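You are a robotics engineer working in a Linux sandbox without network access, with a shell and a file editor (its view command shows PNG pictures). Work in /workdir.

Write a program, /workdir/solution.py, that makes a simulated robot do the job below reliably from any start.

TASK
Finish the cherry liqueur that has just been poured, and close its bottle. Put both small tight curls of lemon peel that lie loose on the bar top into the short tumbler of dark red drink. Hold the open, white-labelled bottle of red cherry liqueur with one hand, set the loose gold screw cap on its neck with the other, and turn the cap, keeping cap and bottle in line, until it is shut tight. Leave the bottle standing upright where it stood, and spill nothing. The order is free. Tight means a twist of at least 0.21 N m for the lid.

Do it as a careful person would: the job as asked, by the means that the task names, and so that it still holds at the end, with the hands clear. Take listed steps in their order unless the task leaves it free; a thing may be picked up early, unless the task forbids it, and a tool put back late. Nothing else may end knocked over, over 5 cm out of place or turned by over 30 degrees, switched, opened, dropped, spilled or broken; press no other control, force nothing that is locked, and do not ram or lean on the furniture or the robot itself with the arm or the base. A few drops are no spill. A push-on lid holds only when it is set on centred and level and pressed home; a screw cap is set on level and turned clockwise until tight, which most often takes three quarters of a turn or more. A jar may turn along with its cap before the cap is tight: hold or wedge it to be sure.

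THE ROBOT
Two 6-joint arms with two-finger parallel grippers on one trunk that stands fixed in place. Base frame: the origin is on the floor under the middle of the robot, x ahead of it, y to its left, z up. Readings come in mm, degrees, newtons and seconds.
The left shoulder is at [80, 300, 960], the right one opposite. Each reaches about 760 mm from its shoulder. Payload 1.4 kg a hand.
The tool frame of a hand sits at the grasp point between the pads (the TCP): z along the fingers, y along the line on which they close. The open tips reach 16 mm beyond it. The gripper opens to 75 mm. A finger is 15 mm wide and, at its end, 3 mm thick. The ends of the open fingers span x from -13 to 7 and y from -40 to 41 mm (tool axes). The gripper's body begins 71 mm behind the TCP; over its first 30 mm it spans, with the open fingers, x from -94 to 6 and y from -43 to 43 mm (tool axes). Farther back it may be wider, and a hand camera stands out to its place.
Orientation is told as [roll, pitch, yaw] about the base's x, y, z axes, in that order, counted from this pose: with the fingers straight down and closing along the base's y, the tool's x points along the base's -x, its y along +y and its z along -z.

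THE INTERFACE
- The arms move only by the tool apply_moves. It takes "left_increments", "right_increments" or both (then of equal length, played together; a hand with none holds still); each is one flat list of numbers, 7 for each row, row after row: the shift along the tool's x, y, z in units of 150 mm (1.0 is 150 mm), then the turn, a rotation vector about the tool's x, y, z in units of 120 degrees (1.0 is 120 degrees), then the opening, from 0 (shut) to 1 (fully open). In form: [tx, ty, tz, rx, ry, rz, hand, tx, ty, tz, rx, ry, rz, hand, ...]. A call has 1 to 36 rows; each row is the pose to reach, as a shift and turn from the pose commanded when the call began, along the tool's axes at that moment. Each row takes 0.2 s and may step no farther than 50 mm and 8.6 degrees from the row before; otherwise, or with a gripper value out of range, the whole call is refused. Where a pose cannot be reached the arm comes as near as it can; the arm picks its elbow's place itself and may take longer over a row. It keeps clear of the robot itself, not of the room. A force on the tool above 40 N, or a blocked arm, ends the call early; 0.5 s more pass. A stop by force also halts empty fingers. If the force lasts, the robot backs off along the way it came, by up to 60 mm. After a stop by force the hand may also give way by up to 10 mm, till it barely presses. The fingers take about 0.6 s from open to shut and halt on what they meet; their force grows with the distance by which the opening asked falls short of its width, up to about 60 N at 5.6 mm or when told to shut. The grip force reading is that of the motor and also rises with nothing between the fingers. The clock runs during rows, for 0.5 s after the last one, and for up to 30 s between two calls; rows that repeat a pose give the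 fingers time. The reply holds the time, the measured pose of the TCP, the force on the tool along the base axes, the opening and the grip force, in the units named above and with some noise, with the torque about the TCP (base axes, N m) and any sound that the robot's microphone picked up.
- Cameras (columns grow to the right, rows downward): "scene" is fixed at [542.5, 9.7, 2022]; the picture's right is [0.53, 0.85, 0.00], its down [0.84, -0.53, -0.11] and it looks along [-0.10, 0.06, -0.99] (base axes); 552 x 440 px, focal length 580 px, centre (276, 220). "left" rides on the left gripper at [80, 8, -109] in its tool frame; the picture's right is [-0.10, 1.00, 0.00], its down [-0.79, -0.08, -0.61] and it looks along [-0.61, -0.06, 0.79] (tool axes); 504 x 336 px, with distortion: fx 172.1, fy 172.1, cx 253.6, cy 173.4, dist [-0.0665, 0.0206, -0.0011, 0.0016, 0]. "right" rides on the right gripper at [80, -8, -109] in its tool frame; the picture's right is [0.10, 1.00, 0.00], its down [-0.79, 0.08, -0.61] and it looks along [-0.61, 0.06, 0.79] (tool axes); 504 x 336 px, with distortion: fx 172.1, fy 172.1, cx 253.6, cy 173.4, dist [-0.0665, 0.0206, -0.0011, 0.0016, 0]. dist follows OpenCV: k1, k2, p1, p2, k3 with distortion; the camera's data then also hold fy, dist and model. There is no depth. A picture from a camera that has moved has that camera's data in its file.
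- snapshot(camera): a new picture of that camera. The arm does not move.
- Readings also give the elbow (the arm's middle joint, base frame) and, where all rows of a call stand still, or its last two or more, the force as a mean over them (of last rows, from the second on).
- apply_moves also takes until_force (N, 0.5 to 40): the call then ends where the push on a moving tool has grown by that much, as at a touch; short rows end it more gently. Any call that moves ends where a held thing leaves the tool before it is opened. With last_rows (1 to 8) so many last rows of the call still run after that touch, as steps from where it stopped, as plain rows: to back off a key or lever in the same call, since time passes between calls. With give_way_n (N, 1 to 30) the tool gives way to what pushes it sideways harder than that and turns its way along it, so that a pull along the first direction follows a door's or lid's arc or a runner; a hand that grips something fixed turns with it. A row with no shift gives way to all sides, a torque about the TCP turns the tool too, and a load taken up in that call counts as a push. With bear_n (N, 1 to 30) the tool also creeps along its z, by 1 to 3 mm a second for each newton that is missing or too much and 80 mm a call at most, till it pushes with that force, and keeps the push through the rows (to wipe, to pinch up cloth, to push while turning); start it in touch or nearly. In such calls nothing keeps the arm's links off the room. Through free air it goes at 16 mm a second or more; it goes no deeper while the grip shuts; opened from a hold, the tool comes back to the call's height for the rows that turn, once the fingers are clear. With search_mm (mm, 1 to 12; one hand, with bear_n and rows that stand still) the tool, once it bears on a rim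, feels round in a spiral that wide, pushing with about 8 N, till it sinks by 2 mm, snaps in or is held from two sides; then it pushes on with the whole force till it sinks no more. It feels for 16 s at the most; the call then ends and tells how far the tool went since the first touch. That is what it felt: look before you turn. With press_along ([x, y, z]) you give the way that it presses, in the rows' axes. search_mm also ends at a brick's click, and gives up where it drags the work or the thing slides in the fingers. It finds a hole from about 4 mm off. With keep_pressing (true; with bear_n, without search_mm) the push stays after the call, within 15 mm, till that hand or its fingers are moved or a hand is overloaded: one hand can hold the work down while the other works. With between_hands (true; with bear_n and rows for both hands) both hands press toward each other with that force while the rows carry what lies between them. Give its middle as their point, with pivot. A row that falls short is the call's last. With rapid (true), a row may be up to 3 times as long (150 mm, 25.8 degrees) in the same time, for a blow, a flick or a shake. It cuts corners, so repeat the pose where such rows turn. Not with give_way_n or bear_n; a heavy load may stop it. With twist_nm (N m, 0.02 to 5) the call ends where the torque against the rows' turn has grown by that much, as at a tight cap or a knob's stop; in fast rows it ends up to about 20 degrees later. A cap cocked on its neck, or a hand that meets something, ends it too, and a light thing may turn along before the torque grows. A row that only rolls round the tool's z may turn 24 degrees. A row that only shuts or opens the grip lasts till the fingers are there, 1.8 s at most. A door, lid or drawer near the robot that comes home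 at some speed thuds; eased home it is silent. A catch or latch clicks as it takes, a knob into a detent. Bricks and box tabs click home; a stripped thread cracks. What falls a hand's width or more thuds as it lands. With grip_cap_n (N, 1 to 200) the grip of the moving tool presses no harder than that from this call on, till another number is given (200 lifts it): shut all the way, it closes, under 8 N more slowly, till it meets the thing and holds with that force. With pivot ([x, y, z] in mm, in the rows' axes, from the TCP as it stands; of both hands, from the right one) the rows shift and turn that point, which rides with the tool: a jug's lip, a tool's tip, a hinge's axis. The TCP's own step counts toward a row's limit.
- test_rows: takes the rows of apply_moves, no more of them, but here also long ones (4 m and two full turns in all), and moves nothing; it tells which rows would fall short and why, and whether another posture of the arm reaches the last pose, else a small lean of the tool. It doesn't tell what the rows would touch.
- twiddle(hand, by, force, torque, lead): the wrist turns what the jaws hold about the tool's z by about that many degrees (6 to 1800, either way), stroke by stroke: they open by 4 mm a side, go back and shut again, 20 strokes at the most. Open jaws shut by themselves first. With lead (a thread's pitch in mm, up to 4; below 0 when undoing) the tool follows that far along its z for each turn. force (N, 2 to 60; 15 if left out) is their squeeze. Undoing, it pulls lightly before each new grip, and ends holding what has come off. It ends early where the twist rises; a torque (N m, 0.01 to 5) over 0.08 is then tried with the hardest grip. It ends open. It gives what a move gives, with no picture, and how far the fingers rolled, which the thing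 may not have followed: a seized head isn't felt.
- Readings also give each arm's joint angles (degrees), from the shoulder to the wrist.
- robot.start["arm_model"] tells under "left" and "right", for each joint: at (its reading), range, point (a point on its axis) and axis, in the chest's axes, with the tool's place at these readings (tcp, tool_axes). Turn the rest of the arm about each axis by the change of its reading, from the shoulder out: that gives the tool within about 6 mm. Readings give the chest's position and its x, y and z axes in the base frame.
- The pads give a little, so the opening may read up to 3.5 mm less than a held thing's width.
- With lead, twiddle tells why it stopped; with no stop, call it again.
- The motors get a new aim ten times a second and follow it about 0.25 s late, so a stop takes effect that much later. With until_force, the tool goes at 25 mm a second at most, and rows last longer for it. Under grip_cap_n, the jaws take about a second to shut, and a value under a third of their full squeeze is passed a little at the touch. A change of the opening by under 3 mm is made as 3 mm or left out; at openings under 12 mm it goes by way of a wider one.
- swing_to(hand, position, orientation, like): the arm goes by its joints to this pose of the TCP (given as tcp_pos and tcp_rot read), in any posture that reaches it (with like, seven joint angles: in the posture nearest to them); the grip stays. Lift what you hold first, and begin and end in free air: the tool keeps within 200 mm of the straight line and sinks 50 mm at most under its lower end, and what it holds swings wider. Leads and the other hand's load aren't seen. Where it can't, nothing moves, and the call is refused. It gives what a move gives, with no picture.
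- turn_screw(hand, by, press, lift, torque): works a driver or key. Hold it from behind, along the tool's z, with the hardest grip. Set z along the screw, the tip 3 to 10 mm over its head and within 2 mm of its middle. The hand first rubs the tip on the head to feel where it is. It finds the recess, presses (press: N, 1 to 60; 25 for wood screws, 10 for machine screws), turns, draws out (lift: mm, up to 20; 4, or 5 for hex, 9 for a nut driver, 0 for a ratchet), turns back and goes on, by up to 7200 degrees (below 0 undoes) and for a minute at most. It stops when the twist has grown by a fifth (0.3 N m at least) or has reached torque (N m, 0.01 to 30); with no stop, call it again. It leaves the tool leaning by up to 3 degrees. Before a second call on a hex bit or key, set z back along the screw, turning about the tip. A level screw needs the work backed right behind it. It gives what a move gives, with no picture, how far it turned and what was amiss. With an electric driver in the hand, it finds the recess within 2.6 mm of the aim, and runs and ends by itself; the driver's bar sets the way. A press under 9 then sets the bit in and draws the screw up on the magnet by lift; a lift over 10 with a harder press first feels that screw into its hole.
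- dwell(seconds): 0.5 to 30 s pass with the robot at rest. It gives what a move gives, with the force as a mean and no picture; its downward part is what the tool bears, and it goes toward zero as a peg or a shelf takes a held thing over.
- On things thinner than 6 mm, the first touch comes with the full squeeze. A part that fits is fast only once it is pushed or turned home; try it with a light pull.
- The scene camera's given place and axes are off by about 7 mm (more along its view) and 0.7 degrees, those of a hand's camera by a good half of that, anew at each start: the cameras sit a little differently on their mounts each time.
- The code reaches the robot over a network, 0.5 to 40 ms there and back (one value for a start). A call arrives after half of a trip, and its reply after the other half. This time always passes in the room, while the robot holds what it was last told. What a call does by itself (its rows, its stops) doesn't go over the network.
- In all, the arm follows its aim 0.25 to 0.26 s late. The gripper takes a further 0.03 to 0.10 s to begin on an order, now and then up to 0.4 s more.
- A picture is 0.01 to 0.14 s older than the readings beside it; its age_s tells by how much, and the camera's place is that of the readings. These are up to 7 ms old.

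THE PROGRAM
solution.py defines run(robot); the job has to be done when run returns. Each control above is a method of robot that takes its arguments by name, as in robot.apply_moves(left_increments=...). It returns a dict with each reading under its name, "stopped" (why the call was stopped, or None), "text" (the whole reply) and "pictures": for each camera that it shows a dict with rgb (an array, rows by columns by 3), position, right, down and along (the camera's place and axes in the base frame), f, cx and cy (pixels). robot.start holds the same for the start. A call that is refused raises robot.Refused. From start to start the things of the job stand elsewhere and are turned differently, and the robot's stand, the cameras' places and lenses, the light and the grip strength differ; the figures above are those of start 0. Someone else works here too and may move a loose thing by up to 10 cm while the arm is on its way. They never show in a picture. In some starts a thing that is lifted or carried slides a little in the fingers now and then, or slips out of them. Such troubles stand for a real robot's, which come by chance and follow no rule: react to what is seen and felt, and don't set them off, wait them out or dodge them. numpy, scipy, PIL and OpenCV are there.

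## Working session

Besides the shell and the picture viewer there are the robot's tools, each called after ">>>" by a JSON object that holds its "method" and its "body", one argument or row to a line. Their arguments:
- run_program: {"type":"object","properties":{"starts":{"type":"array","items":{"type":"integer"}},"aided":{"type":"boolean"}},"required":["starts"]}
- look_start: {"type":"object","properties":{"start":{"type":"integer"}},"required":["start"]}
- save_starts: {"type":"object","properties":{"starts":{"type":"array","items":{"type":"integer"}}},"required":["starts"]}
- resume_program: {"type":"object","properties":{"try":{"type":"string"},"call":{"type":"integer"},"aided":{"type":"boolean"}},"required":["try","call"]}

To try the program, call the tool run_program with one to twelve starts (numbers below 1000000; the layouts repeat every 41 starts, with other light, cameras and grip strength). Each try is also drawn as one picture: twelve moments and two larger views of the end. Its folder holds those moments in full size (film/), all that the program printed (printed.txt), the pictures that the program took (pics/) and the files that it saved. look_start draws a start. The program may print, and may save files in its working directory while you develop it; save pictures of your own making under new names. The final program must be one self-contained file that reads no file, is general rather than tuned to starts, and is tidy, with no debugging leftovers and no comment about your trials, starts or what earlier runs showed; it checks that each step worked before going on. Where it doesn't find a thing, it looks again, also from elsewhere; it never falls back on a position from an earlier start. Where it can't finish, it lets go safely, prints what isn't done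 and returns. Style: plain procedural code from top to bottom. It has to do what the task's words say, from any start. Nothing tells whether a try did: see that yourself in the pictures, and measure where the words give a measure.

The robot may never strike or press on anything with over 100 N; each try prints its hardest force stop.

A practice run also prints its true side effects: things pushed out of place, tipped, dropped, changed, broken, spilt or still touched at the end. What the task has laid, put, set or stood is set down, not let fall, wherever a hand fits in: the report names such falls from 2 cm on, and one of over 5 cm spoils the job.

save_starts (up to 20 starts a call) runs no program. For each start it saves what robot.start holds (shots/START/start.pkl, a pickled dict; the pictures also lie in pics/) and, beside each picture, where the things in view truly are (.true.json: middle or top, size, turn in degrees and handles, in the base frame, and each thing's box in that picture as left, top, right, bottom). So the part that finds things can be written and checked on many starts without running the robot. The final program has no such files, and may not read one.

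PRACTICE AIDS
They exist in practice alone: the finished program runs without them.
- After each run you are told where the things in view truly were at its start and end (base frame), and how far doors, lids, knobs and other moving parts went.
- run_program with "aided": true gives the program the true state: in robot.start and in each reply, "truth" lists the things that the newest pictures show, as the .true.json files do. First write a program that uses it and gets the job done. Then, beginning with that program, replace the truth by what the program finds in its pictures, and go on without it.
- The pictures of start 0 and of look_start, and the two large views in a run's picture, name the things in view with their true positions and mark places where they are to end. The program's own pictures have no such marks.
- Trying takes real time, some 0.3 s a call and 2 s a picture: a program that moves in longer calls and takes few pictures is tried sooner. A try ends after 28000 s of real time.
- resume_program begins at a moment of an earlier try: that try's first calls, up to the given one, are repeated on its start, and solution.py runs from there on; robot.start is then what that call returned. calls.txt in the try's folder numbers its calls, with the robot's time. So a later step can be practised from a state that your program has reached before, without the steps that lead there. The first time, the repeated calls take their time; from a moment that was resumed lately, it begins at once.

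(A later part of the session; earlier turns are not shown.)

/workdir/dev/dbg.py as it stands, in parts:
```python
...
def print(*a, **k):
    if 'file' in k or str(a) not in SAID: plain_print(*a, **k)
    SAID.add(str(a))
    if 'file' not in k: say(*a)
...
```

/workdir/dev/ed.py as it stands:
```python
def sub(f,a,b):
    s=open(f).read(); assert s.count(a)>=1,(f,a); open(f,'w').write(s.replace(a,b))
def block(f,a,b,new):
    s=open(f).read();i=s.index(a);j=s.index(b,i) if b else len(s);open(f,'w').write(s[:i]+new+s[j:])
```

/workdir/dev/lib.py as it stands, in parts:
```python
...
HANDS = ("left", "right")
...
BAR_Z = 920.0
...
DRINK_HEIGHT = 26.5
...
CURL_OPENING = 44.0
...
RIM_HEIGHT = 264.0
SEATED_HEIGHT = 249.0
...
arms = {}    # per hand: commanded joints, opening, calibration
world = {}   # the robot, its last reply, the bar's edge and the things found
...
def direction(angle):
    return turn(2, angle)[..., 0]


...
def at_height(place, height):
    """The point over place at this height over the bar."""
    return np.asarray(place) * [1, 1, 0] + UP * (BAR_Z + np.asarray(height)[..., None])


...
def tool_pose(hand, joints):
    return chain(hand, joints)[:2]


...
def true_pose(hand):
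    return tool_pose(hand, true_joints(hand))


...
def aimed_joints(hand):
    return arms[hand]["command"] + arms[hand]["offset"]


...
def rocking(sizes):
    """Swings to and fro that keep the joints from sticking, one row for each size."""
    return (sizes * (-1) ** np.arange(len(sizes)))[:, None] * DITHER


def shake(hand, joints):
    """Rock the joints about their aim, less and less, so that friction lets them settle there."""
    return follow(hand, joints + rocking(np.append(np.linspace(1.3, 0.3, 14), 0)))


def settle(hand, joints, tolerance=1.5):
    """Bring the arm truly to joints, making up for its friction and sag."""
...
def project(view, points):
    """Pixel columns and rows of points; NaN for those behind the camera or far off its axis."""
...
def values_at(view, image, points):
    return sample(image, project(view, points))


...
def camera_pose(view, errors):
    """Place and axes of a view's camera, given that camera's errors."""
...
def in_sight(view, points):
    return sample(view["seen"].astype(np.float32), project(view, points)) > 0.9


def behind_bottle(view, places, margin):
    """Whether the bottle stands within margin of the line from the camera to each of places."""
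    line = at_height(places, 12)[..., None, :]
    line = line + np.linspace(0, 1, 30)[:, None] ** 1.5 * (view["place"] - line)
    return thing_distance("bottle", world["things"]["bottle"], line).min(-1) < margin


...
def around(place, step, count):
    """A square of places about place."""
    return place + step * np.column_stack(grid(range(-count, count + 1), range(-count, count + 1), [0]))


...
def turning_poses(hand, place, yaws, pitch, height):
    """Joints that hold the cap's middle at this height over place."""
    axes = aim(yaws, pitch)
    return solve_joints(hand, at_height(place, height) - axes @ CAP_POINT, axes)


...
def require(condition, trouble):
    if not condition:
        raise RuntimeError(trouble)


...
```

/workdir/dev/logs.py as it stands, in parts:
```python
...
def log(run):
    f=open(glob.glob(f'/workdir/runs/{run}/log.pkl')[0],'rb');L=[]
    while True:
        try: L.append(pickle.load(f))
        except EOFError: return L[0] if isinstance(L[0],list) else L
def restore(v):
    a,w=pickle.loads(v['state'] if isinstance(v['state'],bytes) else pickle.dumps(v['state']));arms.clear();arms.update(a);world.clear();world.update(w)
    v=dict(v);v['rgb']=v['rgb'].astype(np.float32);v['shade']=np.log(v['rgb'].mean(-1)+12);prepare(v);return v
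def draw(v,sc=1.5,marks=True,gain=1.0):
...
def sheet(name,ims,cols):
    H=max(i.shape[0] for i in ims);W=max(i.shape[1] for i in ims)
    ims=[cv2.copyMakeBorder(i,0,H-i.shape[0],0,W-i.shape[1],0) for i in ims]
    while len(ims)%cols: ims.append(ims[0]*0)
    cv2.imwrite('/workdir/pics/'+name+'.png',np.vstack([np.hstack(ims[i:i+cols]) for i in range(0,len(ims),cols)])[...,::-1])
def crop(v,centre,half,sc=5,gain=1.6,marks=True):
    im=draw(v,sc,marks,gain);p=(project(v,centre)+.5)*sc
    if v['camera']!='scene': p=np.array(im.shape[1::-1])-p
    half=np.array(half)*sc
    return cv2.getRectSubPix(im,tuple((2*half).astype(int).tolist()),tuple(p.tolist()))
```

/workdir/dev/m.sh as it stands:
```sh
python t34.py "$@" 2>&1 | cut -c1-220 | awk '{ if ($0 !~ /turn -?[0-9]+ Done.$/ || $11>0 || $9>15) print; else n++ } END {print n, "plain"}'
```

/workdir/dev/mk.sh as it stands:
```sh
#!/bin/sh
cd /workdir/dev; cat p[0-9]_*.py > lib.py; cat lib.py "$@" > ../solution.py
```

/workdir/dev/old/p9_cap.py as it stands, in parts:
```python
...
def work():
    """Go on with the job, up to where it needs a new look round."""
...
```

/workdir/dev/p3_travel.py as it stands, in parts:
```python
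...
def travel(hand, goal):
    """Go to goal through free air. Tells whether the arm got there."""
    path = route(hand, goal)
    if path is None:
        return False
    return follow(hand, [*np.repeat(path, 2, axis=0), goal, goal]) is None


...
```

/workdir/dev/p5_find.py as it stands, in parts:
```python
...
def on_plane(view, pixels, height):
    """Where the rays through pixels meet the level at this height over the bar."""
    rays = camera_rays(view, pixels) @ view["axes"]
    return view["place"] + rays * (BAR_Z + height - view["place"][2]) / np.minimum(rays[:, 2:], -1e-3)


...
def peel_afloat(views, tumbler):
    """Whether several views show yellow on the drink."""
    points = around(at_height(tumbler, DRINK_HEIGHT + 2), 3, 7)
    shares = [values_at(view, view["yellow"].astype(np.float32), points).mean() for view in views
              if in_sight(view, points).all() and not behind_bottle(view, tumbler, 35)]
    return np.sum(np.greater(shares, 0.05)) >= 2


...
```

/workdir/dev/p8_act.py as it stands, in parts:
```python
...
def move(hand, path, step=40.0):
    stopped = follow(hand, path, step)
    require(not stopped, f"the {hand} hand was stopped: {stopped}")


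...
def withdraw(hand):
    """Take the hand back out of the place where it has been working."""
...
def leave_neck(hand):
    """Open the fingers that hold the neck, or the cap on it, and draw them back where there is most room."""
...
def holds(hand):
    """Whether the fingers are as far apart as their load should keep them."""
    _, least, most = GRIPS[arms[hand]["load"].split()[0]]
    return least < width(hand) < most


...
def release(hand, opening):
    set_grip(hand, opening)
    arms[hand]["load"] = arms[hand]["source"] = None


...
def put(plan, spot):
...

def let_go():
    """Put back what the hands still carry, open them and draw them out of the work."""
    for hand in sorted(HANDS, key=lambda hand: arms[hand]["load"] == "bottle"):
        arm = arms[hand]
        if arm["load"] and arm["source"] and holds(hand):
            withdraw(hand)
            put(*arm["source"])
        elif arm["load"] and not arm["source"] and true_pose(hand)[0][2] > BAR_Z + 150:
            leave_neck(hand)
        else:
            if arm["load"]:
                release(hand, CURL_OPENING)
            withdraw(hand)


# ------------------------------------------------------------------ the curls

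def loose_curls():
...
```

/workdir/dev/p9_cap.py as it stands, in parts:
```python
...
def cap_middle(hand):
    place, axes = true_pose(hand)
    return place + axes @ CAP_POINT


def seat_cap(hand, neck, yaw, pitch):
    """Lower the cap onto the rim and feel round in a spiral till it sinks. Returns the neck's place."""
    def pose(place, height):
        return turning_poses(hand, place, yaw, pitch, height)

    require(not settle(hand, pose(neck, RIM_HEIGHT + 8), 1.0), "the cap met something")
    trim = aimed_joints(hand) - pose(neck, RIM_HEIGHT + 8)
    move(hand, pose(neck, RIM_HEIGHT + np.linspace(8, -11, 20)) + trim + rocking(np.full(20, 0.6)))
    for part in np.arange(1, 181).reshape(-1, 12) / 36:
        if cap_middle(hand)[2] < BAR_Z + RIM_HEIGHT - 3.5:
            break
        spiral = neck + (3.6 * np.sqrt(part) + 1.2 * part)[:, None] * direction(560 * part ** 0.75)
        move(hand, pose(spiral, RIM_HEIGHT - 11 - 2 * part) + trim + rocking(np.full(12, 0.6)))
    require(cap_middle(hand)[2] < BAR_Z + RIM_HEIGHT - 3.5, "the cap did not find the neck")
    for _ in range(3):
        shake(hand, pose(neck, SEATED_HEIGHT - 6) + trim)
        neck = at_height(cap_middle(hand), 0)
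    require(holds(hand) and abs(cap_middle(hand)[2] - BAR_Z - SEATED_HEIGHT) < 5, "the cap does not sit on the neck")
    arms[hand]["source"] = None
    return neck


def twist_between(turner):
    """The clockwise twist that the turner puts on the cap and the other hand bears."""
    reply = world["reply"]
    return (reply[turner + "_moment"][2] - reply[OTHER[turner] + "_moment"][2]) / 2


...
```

```bash
cd /workdir/dev; python3 - <<'E'
from ed import *
block('p9_cap.py','def seat_cap','def twist_between','''def cap_height(hand):
    return cap_middle(hand)[2] - BAR_Z


def seat_cap(hand, neck, yaw, pitch):
    """Lower the cap onto the rim and feel round in a spiral till it sinks. Returns the neck's place."""
    def pose(place, height):
        return turning_poses(hand, place, yaw, pitch, height)

    require(not settle(hand, pose(neck, RIM_HEIGHT + 8), 1.0), "the cap met something")
    trim = aimed_joints(hand) - pose(neck, RIM_HEIGHT + 8)
    move(hand, pose(neck, RIM_HEIGHT + np.linspace(8, -11, 20)) + trim + rocking(np.full(20, 0.6)))
    for part in np.arange(1, 181).reshape(-1, 12) / 36:
        if cap_height(hand) < RIM_HEIGHT - 3.5:
            break
        spiral = neck + (3.6 * np.sqrt(part) + 1.2 * part)[:, None] * direction(560 * part ** 0.75)
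        move(hand, pose(spiral, RIM_HEIGHT - 11 - 2 * part) + trim + rocking(np.full(12, 0.6)))
    for _ in range(3):
        shake(hand, pose(neck, SEATED_HEIGHT - 6) + trim)
        neck = at_height(cap_middle(hand), 0)
    lowest = cap_height(hand)
    if abs(lowest - SEATED_HEIGHT) > 4:
        # The cap may sit askew in the fingers; if it is on the thread, it withstands a light pull.
        shake(hand, pose(neck, lowest + 25) + trim)
        require(cap_height(hand) < lowest + 10, "the cap did not find the neck")
        shake(hand, pose(neck, lowest) + trim)
    require(holds(hand), "the cap slipped out of the fingers")
    arms[hand]["source"] = None
    return neck


''')
block('p8_act.py','def let_go','# -----','''def let_go():
    """Put back what the hands still carry, open them and draw them out of the work."""
    for hand in sorted(HANDS, key=lambda hand: arms[hand]["load"] == "bottle"):
        arm = arms[hand]
        source, arm["source"] = arm["source"], None
        if source and holds(hand):
            withdraw(hand)
            put(*source)
        elif arm["load"] and true_pose(hand)[0][2] > BAR_Z + 150:
            leave_neck(hand)
        else:
            if arm["load"]:
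                release(hand, CURL_OPENING)
            withdraw(hand)


''')
E
sh mk.sh; python3 - <<'E'
from logs import *
L=log('048_start144')
V=[v for v in L if 90<v['call']<=125 and v['tag']=='survey']
ims=[]
for v in V:
    v=restore(v); t=np.array([640,-62,920.])
    pts=around(at_height(t,DRINK_HEIGHT+2),3,7)
    print(v['call'],v['camera'],in_sight(v,pts).all(),behind_bottle(v,t,35),'%.3f'%np.nanmean(values_at(v,v['yellow'].astype(np.float32),pts)), (v['place']-t).round())
    if np.isfinite(project(v,t)).all(): ims.append(crop(v,t+[0,0,40],(30,30),5,2.0,False))
sheet('a',ims,5)
E
```

```text
100 left True True 0.000 [-489.  447.  205.]
102 left False True 0.000 [-526.  399.  242.]
104 left True True 0.513 [-517.  261.  286.]
106 left False False 0.247 [-508.  158.  158.]
108 left True False 0.003 [-524.  165.  148.]
110 left True True 0.218 [-504.  277.  124.]
113 right True False 0.000 [-502. -314.  167.]
115 right False False 0.000 [-519. -265.  238.]
117 right True False 0.005 [-515. -130.  288.]
119 right True False 0.000 [-502.  -29.  161.]
121 right True False 0.000 [-519.  -35.  151.]
123 right True False 0.000 [-497. -147.  129.]
125 scene True False 0.235 [-132.  128. 1135.]
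```

View /workdir/pics/a.png

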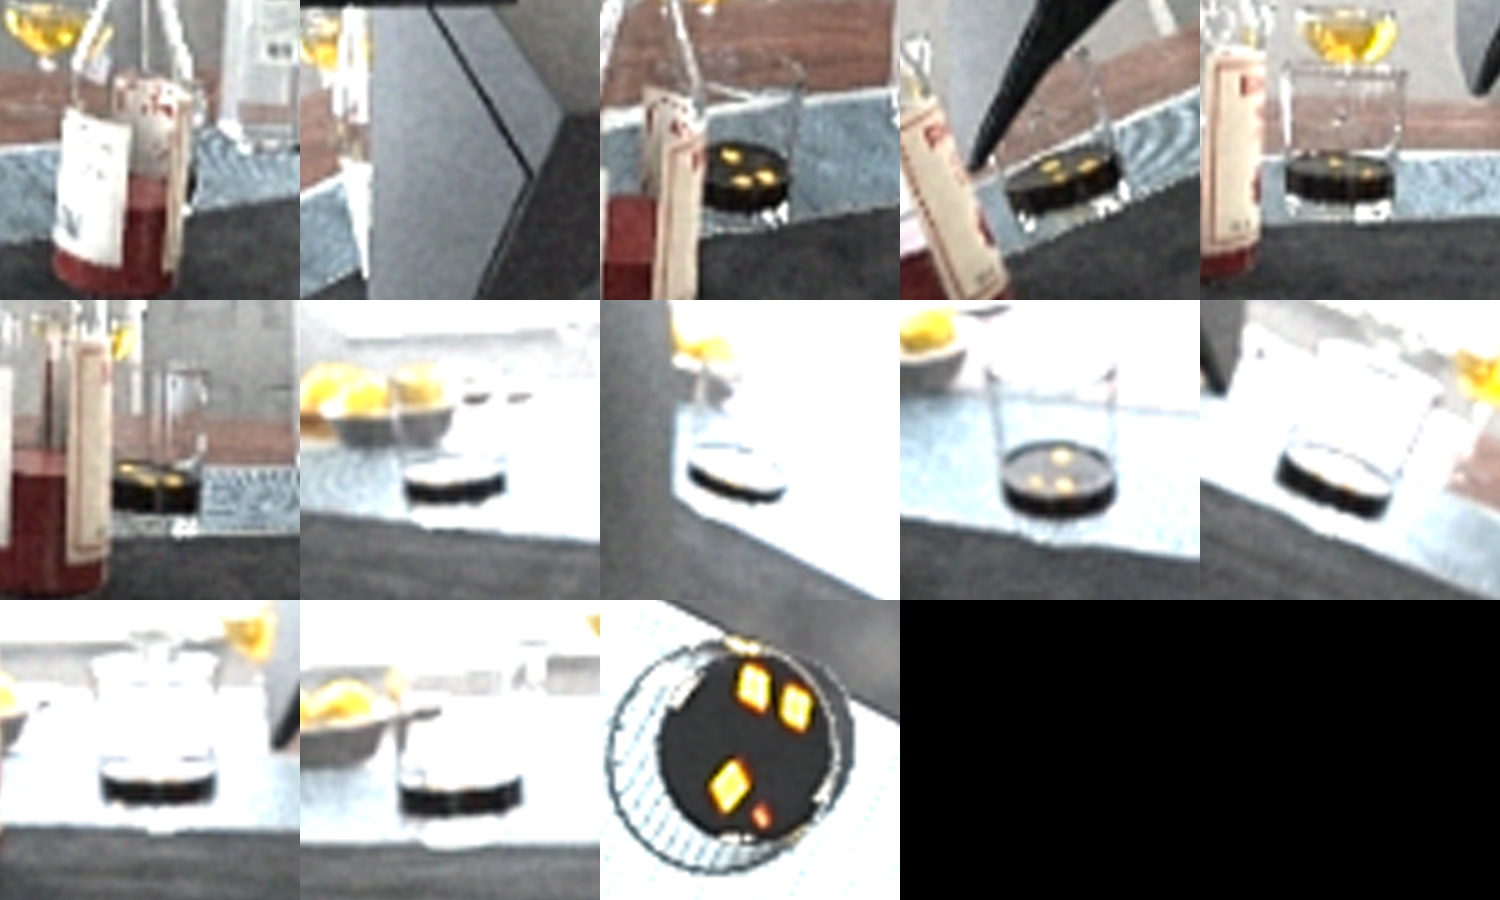

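```bash
cd /workdir/dev; cat > t52.py <<'E'
from logs import *
import re,ast
from multiprocessing import Pool
def one(f):
    run=f.split('/')[-2]; L=log(run); out=[]
    found=[(int(l[1:].split()[0]),ast.literal_eval(re.search(r"found (\{.*\})",l)[1])) for l in open(f) if 'found {' in l]
    prev=0
    for k,(c,T) in enumerate(found):
        V=[v for v in L if prev<v['call']<=c and v['tag']=='survey']; prev=c
        t=np.array(T['tumbler']); S=[]
        if not V: continue
        n=pickle.loads(V[-1]['state'])[1]['curls_added']
        later=[v for v in L if v['call']>c]
        for v in V:
            v=restore(v)
            if k==0:
                if not later: continue
                a,w=pickle.loads(later[0]['state']); arms.update(a); v['place'],v['axes']=camera_pose(v,w['errors'][v['camera']])
            world['things']['bottle']=np.array(T['bottle'])
            pts=around(at_height(t,DRINK_HEIGHT+2),3,7)
            if in_sight(v,pts).all() and not behind_bottle(v,t,35): S.append(values_at(v,v['yellow'].astype(np.float32),pts).mean())
        S=sorted(S+[0,0],reverse=True)
        out.append((n,S[0],S[1],run,c))
    return out
R=sum(Pool(6).map(one,sorted(glob.glob('/workdir/runs/04[348]_*/detail.txt'))),[])
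print('empty', [(round(float(r[1]),2),round(float(r[2]),2),r[3]) for r in sorted((r for r in R if r[0]==0),key=lambda r:-r[1])[:8]], sum(r[0]==0 for r in R))
print('both', [(round(float(r[1]),2),round(float(r[2]),2),r[3]) for r in sorted((r for r in R if r[0]==2),key=lambda r:r[2])[:14]], sum(r[0]==2 for r in R))
print('both min first', sorted(round(float(r[1]),2) for r in R if r[0]==2)[:10])
E
nproc; time python3 t52.py
```

```text
2
empty [(0.04, 0.0, '048_start145'), (0.03, 0.0, '044_start128'), (0.03, 0.0, '043_start124'), (0.01, 0.0, '048_start301'), (0.0, 0.0, '043_start115'), (0.0, 0.0, '043_start116'), (0.0, 0.0, '043_start117'), (0.0, 0.0, '043_start118')] 37
both [(0.17, 0.0, '048_start144'), (0.22, 0.0, '048_start144'), (0.22, 0.0, '048_start144'), (0.23, 0.01, '048_start144'), (0.22, 0.08, '043_start121'), (0.32, 0.09, '048_start189'), (0.35, 0.09, '043_start121'), (0.21, 0.15, '043_start123'), (0.17, 0.17, '048_start144'), (0.32, 0.17, '048_start189'), (0.41, 0.17, '044_start130'), (0.25, 0.22, '043_start115'), (0.24, 0.22, '048_start144'), (0.25, 0.23, '048_start146')] 109
both min first [0.17, 0.17, 0.21, 0.22, 0.22, 0.22, 0.23, 0.24, 0.25, 0.25]
real	0m37.625s
user	1m5.409s
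sys	0m6.255s
```

```bash
cd /workdir/dev; python3 - <<'E'
from ed import *
sub('p5_find.py','"""Whether several views show yellow on the drink."""','"""Whether a view shows yellow on the drink."""')
sub('p5_find.py','return np.sum(np.greater(shares, 0.05)) >= 2','return max(shares, default=0) > 0.1')
E
sh mk.sh; python3 - <<'E'
from logs import *
L=log('048_start265')
ims=[]
for v in L:
    if v['call'] in (265,356):
        v=restore(v); print(v['call'],world['things']['cap'],v['place'],[ (b.round(),at_height(on_plane(v,b[:2],11),0)[0].round()) for b in v['blobs']]); ims.append(draw(v,1.5,False,1.5))
sheet('a',ims,2)
E
sed -n '/^\[243/,/^\[266/p' ../runs/048_start265/detail.txt | cut -c1-200; grep -h "locate cap" ../runs/04[348]*/detail.txt | python3 -c "
import sys,re,numpy as np
D=[]
for l in sys.stdin:
    m=re.findall(r'\[([-\d. ]+)\]',l)[1:]
    if len(m)==2: a,b=[np.array(x.split(),float) for x in m]; D.append(np.linalg.norm(a-b))
print(np.sort(D).round()[-25:],len(D))"
```

```text
265 [579.7 190.8 920. ] [ 448.1  211.9 1053.1] [(array([264.,  77.,  41.]), array([562., 194., 920.])), (array([455., 135.,  19.]), array([772., 466., 920.])), (array([410., 171.,  17.]), array([1001.,  513.,  920.])), (array([107., 196.,  23.]), array([ 848., -431.,  920.])), (array([126., 198.,   6.]), array([ 911., -427.,  920.]))]
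356 [586.7 189.9 920. ] [ 455.8  211.4 1017.4] [(array([264.,  86.,  46.]), array([584., 190., 920.])), (array([461., 131.,  13.]), array([844., 509., 920.])), (array([409., 158.,  15.]), array([1178.,  602.,  920.])), (array([137., 168.,   8.]), array([ 784., -184.,  920.]))]
[243 433]   grasp cap left w 30.4 F 26.0 tcp [637.8 200.8 934.7]
[249 449]     settle left q [12. 33. 82. 20. 90.  0.] [-0.6 -0.2 -2. ] [-1.1 -0.2 -1.5] [-0.  -0.4  0.6]
[254 460] confirm bottle
[257 460]   evidence bottle ['1.29', '0.00', '0.75']
[261 471]     settle right q [ 19.  45.  68. -40.  39.  13.] [-0.2  0.7 -1.5] [-0.6 -0.2 -0.6]
[262 472]   grasp bottle right w 26.6 F 52.7 tcp [ 610.9   32.3 1108.8]
[265 476]   locate cap left err None old [579.7 190.8 920. ]
[265 476] Trouble: the cap is no longer where it was
[271 487] survey
[298 522]   found {'bottle': [611.0, 36.0, 920.0], 'tumbler': [717.0, -108.0, 920.0], 'cap': [587.0, 191.0, 920.0]} capped False
[301 531] confirm bottle
[304 531]   evidence bottle ['0.00', '0.99', '0.90']
[307 538]     settle left q [ 25.  28.  95. -43.  90.   0.] [-0.3 -0.2 -1.2]
[308 539]   grasp bottle left w 26.2 F 53.3 tcp [ 607.3   38.1 1108.2]
[316 559] survey
[343 596]   found {'bottle': [578.0, -6.0, 920.0], 'tumbler': [715.0, -107.0, 920.0], 'cap': [587.0, 190.0, 920.0]} capped False
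[346 604] confirm bottle
[349 604]   evidence bottle ['1.37', '0.00', '0.99']
[352 611]     settle right q [ 16.  34.  88. -48.  38.  13.] [-0.6 -0.5 -1. ]
[353 612]   grasp bottle right w 26.6 F 53.0 tcp [ 576.4  -10.8 1108.8]
[356 616]   locate cap left err [584.  190.3 920. ] old [586.7 189.9 920. ]
[361 631]     settle left q [ 12.  29. 120. -48.  90.   0.] [-0.1 -0.3 -2.1] [-0.2  0.   1.7] [ 0.7 -0.6  0.8]
[362 633]   grasp cap left w 30.8 F 25.7 tcp [582.7 190.  932.2]
[367 648]     settle left q [30. 31. 50. 18. 90. -0.] [ 1.  -0.5 -3.8] [ 0.3 -0.1 -0.4]
[367 648] hover
[371 658]     settle left q [30. 31. 52. 17. 90. -0.] [ 0.7 -1.1 -3.7] [-1.   0.4 -0.4] [ 0.9 -0.6  0.1]
[379 685]   seated 11 calls, shift [-1.2 -1.4  0. ] height 250.14381867001885
[379 685] seated
[384 696]     settle left q [ 35.  31.  58.  12. 110.   4.] [ 0.7 -1.2 -2.1] [-0.4 -0.1 -1.4]
[385 697]   grasp cap left w 30.4 F 53.0 tcp [ 574.6   -6.8 1167. ]
[386 698]     turn yaw -24 M 0.09 -0.10 30.4 [ 577.7   -6.6 1166.6]
[386 698]     turn yaw -24 M 0.09 -0.10 30.4 [ 577.7   -6.6 1166.6]
[387 699]     turn yaw -34 M 0.08 -0.10 30.4 [ 577.9   -6.7 1165.9]
[387 699]     turn yaw -34 M 0.08 -0.10 30.4 [ 577.9   -6.7 1165.9]
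[388 700]     turn yaw -44 M 0.05 -0.06 30.4 [ 575.7   -7.1 1166.4]
[388 700]     turn yaw -44 M 0.05 -0.06 30.4 [ 575.7   -7.1 1166.4]
[389 701]     turn yaw -54 M 0.13 -0.03 30.4 [ 576.7   -6.6 1166. ]
[389 701]     turn yaw -54 M 0.13 -0.03 30.4 [ 576.7   -6.6 1166. ]
[392 708]     settle left q [ 35.  31.  58.  12. 110.   4.] [0.  0.3 0.4]
[393 709]   grasp cap left w 30.4 F 52.5 tcp [ 575.    -6.6 1168.9]
[394 710]     turn yaw -24 M 0.03 -0.03 30.4 [ 577.8   -7.7 1168.5]
[394 710]     turn yaw -24 M 0.03 -0.03 30.4 [ 577.8   -7.7 1168.5]
[395 711]     turn yaw -34 M 0.11 -0.10 30.4 [ 578.3   -7.3 1168. ]
[395 711]     turn yaw -34 M 0.11 -0.10 30.4 [ 578.3   -7.3 1168. ]
[396 712]     turn yaw -44 M 0.10 -0.04 30.4 [ 577.2   -6.9 1167.9]
[397 714]     turn yaw -54 M 0.10 -0.09 30.4 [ 577.    -7.  1167.9]
[401 724]     settle left q [ 35.  31.  58.  12. 110.   4.] [-0.1 -1.3 -2.8] [ 0.5  0.1 -1.1]
[402 725]   grasp cap left w 30.4 F 52.9 tcp [ 575.7   -6.7 1167.1]
[403 726]     turn yaw -24 M 0.06 -0.03 30.4 [ 578.    -7.9 1166.3]
[404 727]     turn yaw -34 M 0.09 -0.10 30.4 [ 578.4   -7.6 1166.3]
[405 729]     turn yaw -44 M 0.07 -0.06 30.4 [ 577.4   -7.  1166.3]
[406 730]     turn yaw -54 M 0.07 -0.07 30.4 [ 577.3   -7.3 1166.1]
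[411 744]     settle left q [ 35.  31.  58.  12. 110.   4.] [ 0.9 -0.7 -4.5] [-1.5  0.8  3. ] [ 0.8 -1.1 -0.9]
[412 744]   grasp cap left w 30.1 F 53.3 tcp [ 575.9   -7.2 1167.6]
[413 746]     turn yaw -24 M 0.13 0.00 30.1 [ 578.8   -7.3 1166.8]
[414 747]     turn yaw -34 M 0.05 -0.05 30.1 [ 578.8   -8.3 1166.6]
[415 748]     turn yaw -44 M 0.07 -0.06 30.1 [ 577.6   -7.6 1166.6]
[416 749]     turn yaw -54 M 0.06 -0.01 30.1 [ 577.1   -7.6 1166.6]
[419 756]     settle left q [ 35.  31.  58.  12. 110.   4.] [-1.1  0.2  0.5]
[420 756]   grasp cap left w 30.4 F 53.4 tcp [ 574.1   -6.8 1168.9]
[421 758]     turn yaw -24 M 0.09 -0.06 30.4 [ 577.5   -7.1 1168.2]
[422 759]     turn yaw -34 M 0.14 -0.08 30.4 [ 577.7   -7.6 1168. ]
[423 760]     turn yaw -44 M 0.10 -0.03 30.4 [ 576.3   -7.2 1168.1]
[424 761]     turn yaw -54 M 0.11 -0.07 30.4 [ 576.6   -7.6 1167.7]
[427 768]     settle left q [ 35.  31.  58.  12. 110.   4.] [ 0.1  0.  -1.1]
[428 769]   grasp cap left w 30.4 F 53.0 tcp [ 575.3   -6.9 1167.4]
[429 770]     turn yaw -24 M 0.07 -0.01 30.4 [ 578.    -7.2 1167. ]
[430 772]     turn yaw -34 M 0.08 -0.06 30.4 [ 578.6   -8.1 1166.7]
[431 773]     turn yaw -44 M 0.10 0.02 30.4 [ 576.8   -7.1 1166.7]
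[432 774]     turn yaw -54 M 0.10 -0.06 30.4 [ 576.8   -7.3 1166.6]
[436 784]     settle left q [ 35.  31.  58.  12. 110.   4.] [-0.  -0.1 -3.5] [ 0.4 -0.4 -0.6]
[437 785]   grasp cap left w 30.1 F 53.1 tcp [ 575.3   -7.5 1167.7]
[438 786]     turn yaw -24 M 0.17 -0.09 30.1 [ 578.1   -7.5 1166.8]
[439 787]     turn yaw -34 M 0.31 -0.18 30.1 [ 578.9   -7.  1166.3]
[440 788]     turn yaw -43 M 0.49 -0.35 30.1 [ 578.4   -5.8 1166.4]
[444 799]     settle left q [ 35.  31.  58.  12. 110.   4.] [ 0.2 -0.6 -3.6] [-0.6 -0.2 -0.5]
[445 800]   grasp cap left w 30.4 F 53.0 tcp [ 574.8   -6.4 1168.1]
[446 801]     turn yaw -22 M 0.73 -0.52 30.4 [ 579.6   -5.6 1167.1]
[454 817] survey
[481 852]   found {'bottle': [578.0, -6.0, 920.0], 'tumbler': [715.0, -110.0, 920.0]} capped True
[484 860] confirm bottle
[487 860]   evidence bottle ['0.00', '0.94', '0.79']
[491 870]     settle left q [ 30.  26.  98. -44.  90.   0.] [ 0.2  0.1 -2.6] [-0.5 -0.2 -0.8]
[492 871]   grasp bottle left w 26.2 F 53.1 tcp [ 573.2   -5.  1108.1]
[500 891] survey
[527 928]   found {'bottle': [608.0, 36.0, 920.0], 'tumbler': [717.0, -108.0, 920.0]} capped True
[527 928] Done.
[ 5.  5.  6.  6.  6.  6.  6.  6.  6.  6.  6.  7.  7.  7.  7.  7.  7.  7.
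  8.  8.  8.  8.  9.  9. 10.] 73
```

View /workdir/pics/a.png

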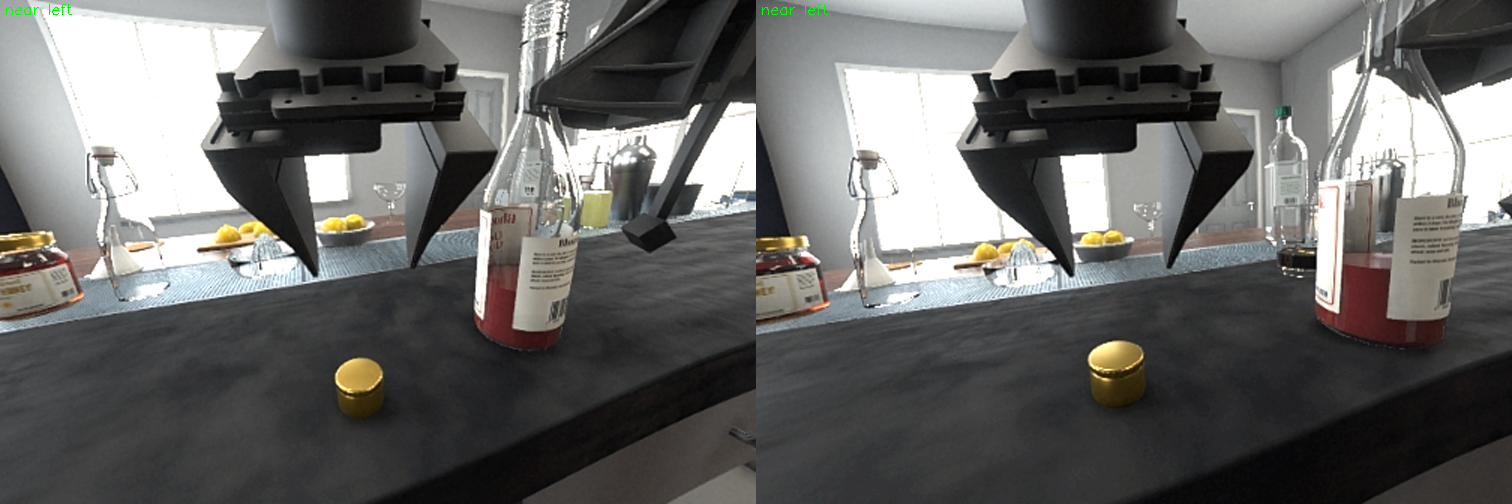

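```bash
cd /workdir/dev; python3 - <<'E'
from logs import *
import json
L=log('048_start265')
for v in L:
    if v['call'] in (265,356,238,39):
        v=restore(v); h=v['camera']; print(v['call'], 'read',v['arms'][h],'cmd',arms[h]['command'], 'mount',v['mount'][0], 'tcp err',tool_pose(h,v['arms'][h])[0]-tool_pose(h,arms[h]['command'])[0])
        print(np.round(v['mount'][1],3).tolist())
E
sed -n 262,266p ../runs/048_start265/calls.txt; ls ../runs/048_start265/pics | grep json | sed -n 60,80p | tr '\n' ' '; cat ../runs/048_start265/pics/000_left.json
```

```text
39 read [11.9 43.8 46.8 50.7 90.9  0. ] cmd [12.  44.5 46.2 50.2 91.1  0.5] mount [  80.2   -8.  -108.8] tcp err [-3.4 -1.1  2.5]
[[0.097, 0.995, -0.002], [-0.786, 0.076, -0.613], [-0.61, 0.061, 0.79]]
238 read [10.2 37.2 64.4 38.4 91.1 -4.8] cmd [ 9.9 37.8 64.  37.9 91.1 -4.6] mount [  80.     7.3 -109.3] tcp err [-3.4 -1.8  2.4]
[[-0.098, 0.995, -0.0], [-0.788, -0.078, -0.611], [-0.608, -0.06, 0.791]]
265 read [13.1 50.9 29.2 70.3 91.3 -4.1] cmd [13.1 49.7 29.9 69.7 91.7 -3.8] mount [  80.     7.5 -109.4] tcp err [-0.1 -1.  -7.1]
[[-0.098, 0.995, -0.0], [-0.787, -0.078, -0.612], [-0.609, -0.06, 0.791]]
356 read [13.  37.1 61.  41.7 91.6 -4.2] cmd [13.1 37.5 60.7 41.2 91.8 -3.9] mount [  79.8    7.3 -109.5] tcp err [-2.9  1.1  0.4]
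[[-0.097, 0.995, -0.002], [-0.787, -0.078, -0.612], [-0.609, -0.058, 0.791]]
262 472.0 s apply_moves
263 472.8 s apply_moves
264 475.5 s apply_moves
265 475.6 s snapshot
266 476.6 s apply_moves
230_left.json 231_right.json 232_scene.json 245_left.json 247_left.json 249_left.json 251_left.json 253_left.json 255_left.json 259_right.json 261_right.json 263_right.json 265_right.json 267_right.json 269_right.json 271_scene.json 275_left.json 294_left.json 295_right.json 296_scene.json 304_left.json {"position": [314.5, 308.5, 1001.4], "right": [0.0988, 0.9951, -0.0094], "down": [0.7991, -0.0737, 0.5967], "along": [0.5931, -0.0664, -0.8024], "f": 172.1, "cx": 253.6, "cy": 173.4, "fy": 172.1, "dist": [-0.0665, 0.0206, -0.0011, 0.0016, 0], "model": "radial", "age_s": 0.028}
```

```bash
cd /workdir/dev; python3 - <<'E'
from ed import *
sub('p3_travel.py','''    """Go to goal through free air. Tells whether the arm got there."""''','''    """Go to goal through free air and come to rest. Tells whether the arm got there."""''')
sub('p3_travel.py','[*np.repeat(path, 2, axis=0), goal, goal]','[*np.repeat(path, 2, axis=0), *[goal] * 6]')
E
sh mk.sh; python3 lint.py; sh m.sh 1 17 2>&1 | tail -5; sh mk.sh dbg.py
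```

```text
unused function run
undefined set()
long [] lines 1696
2 plain
```

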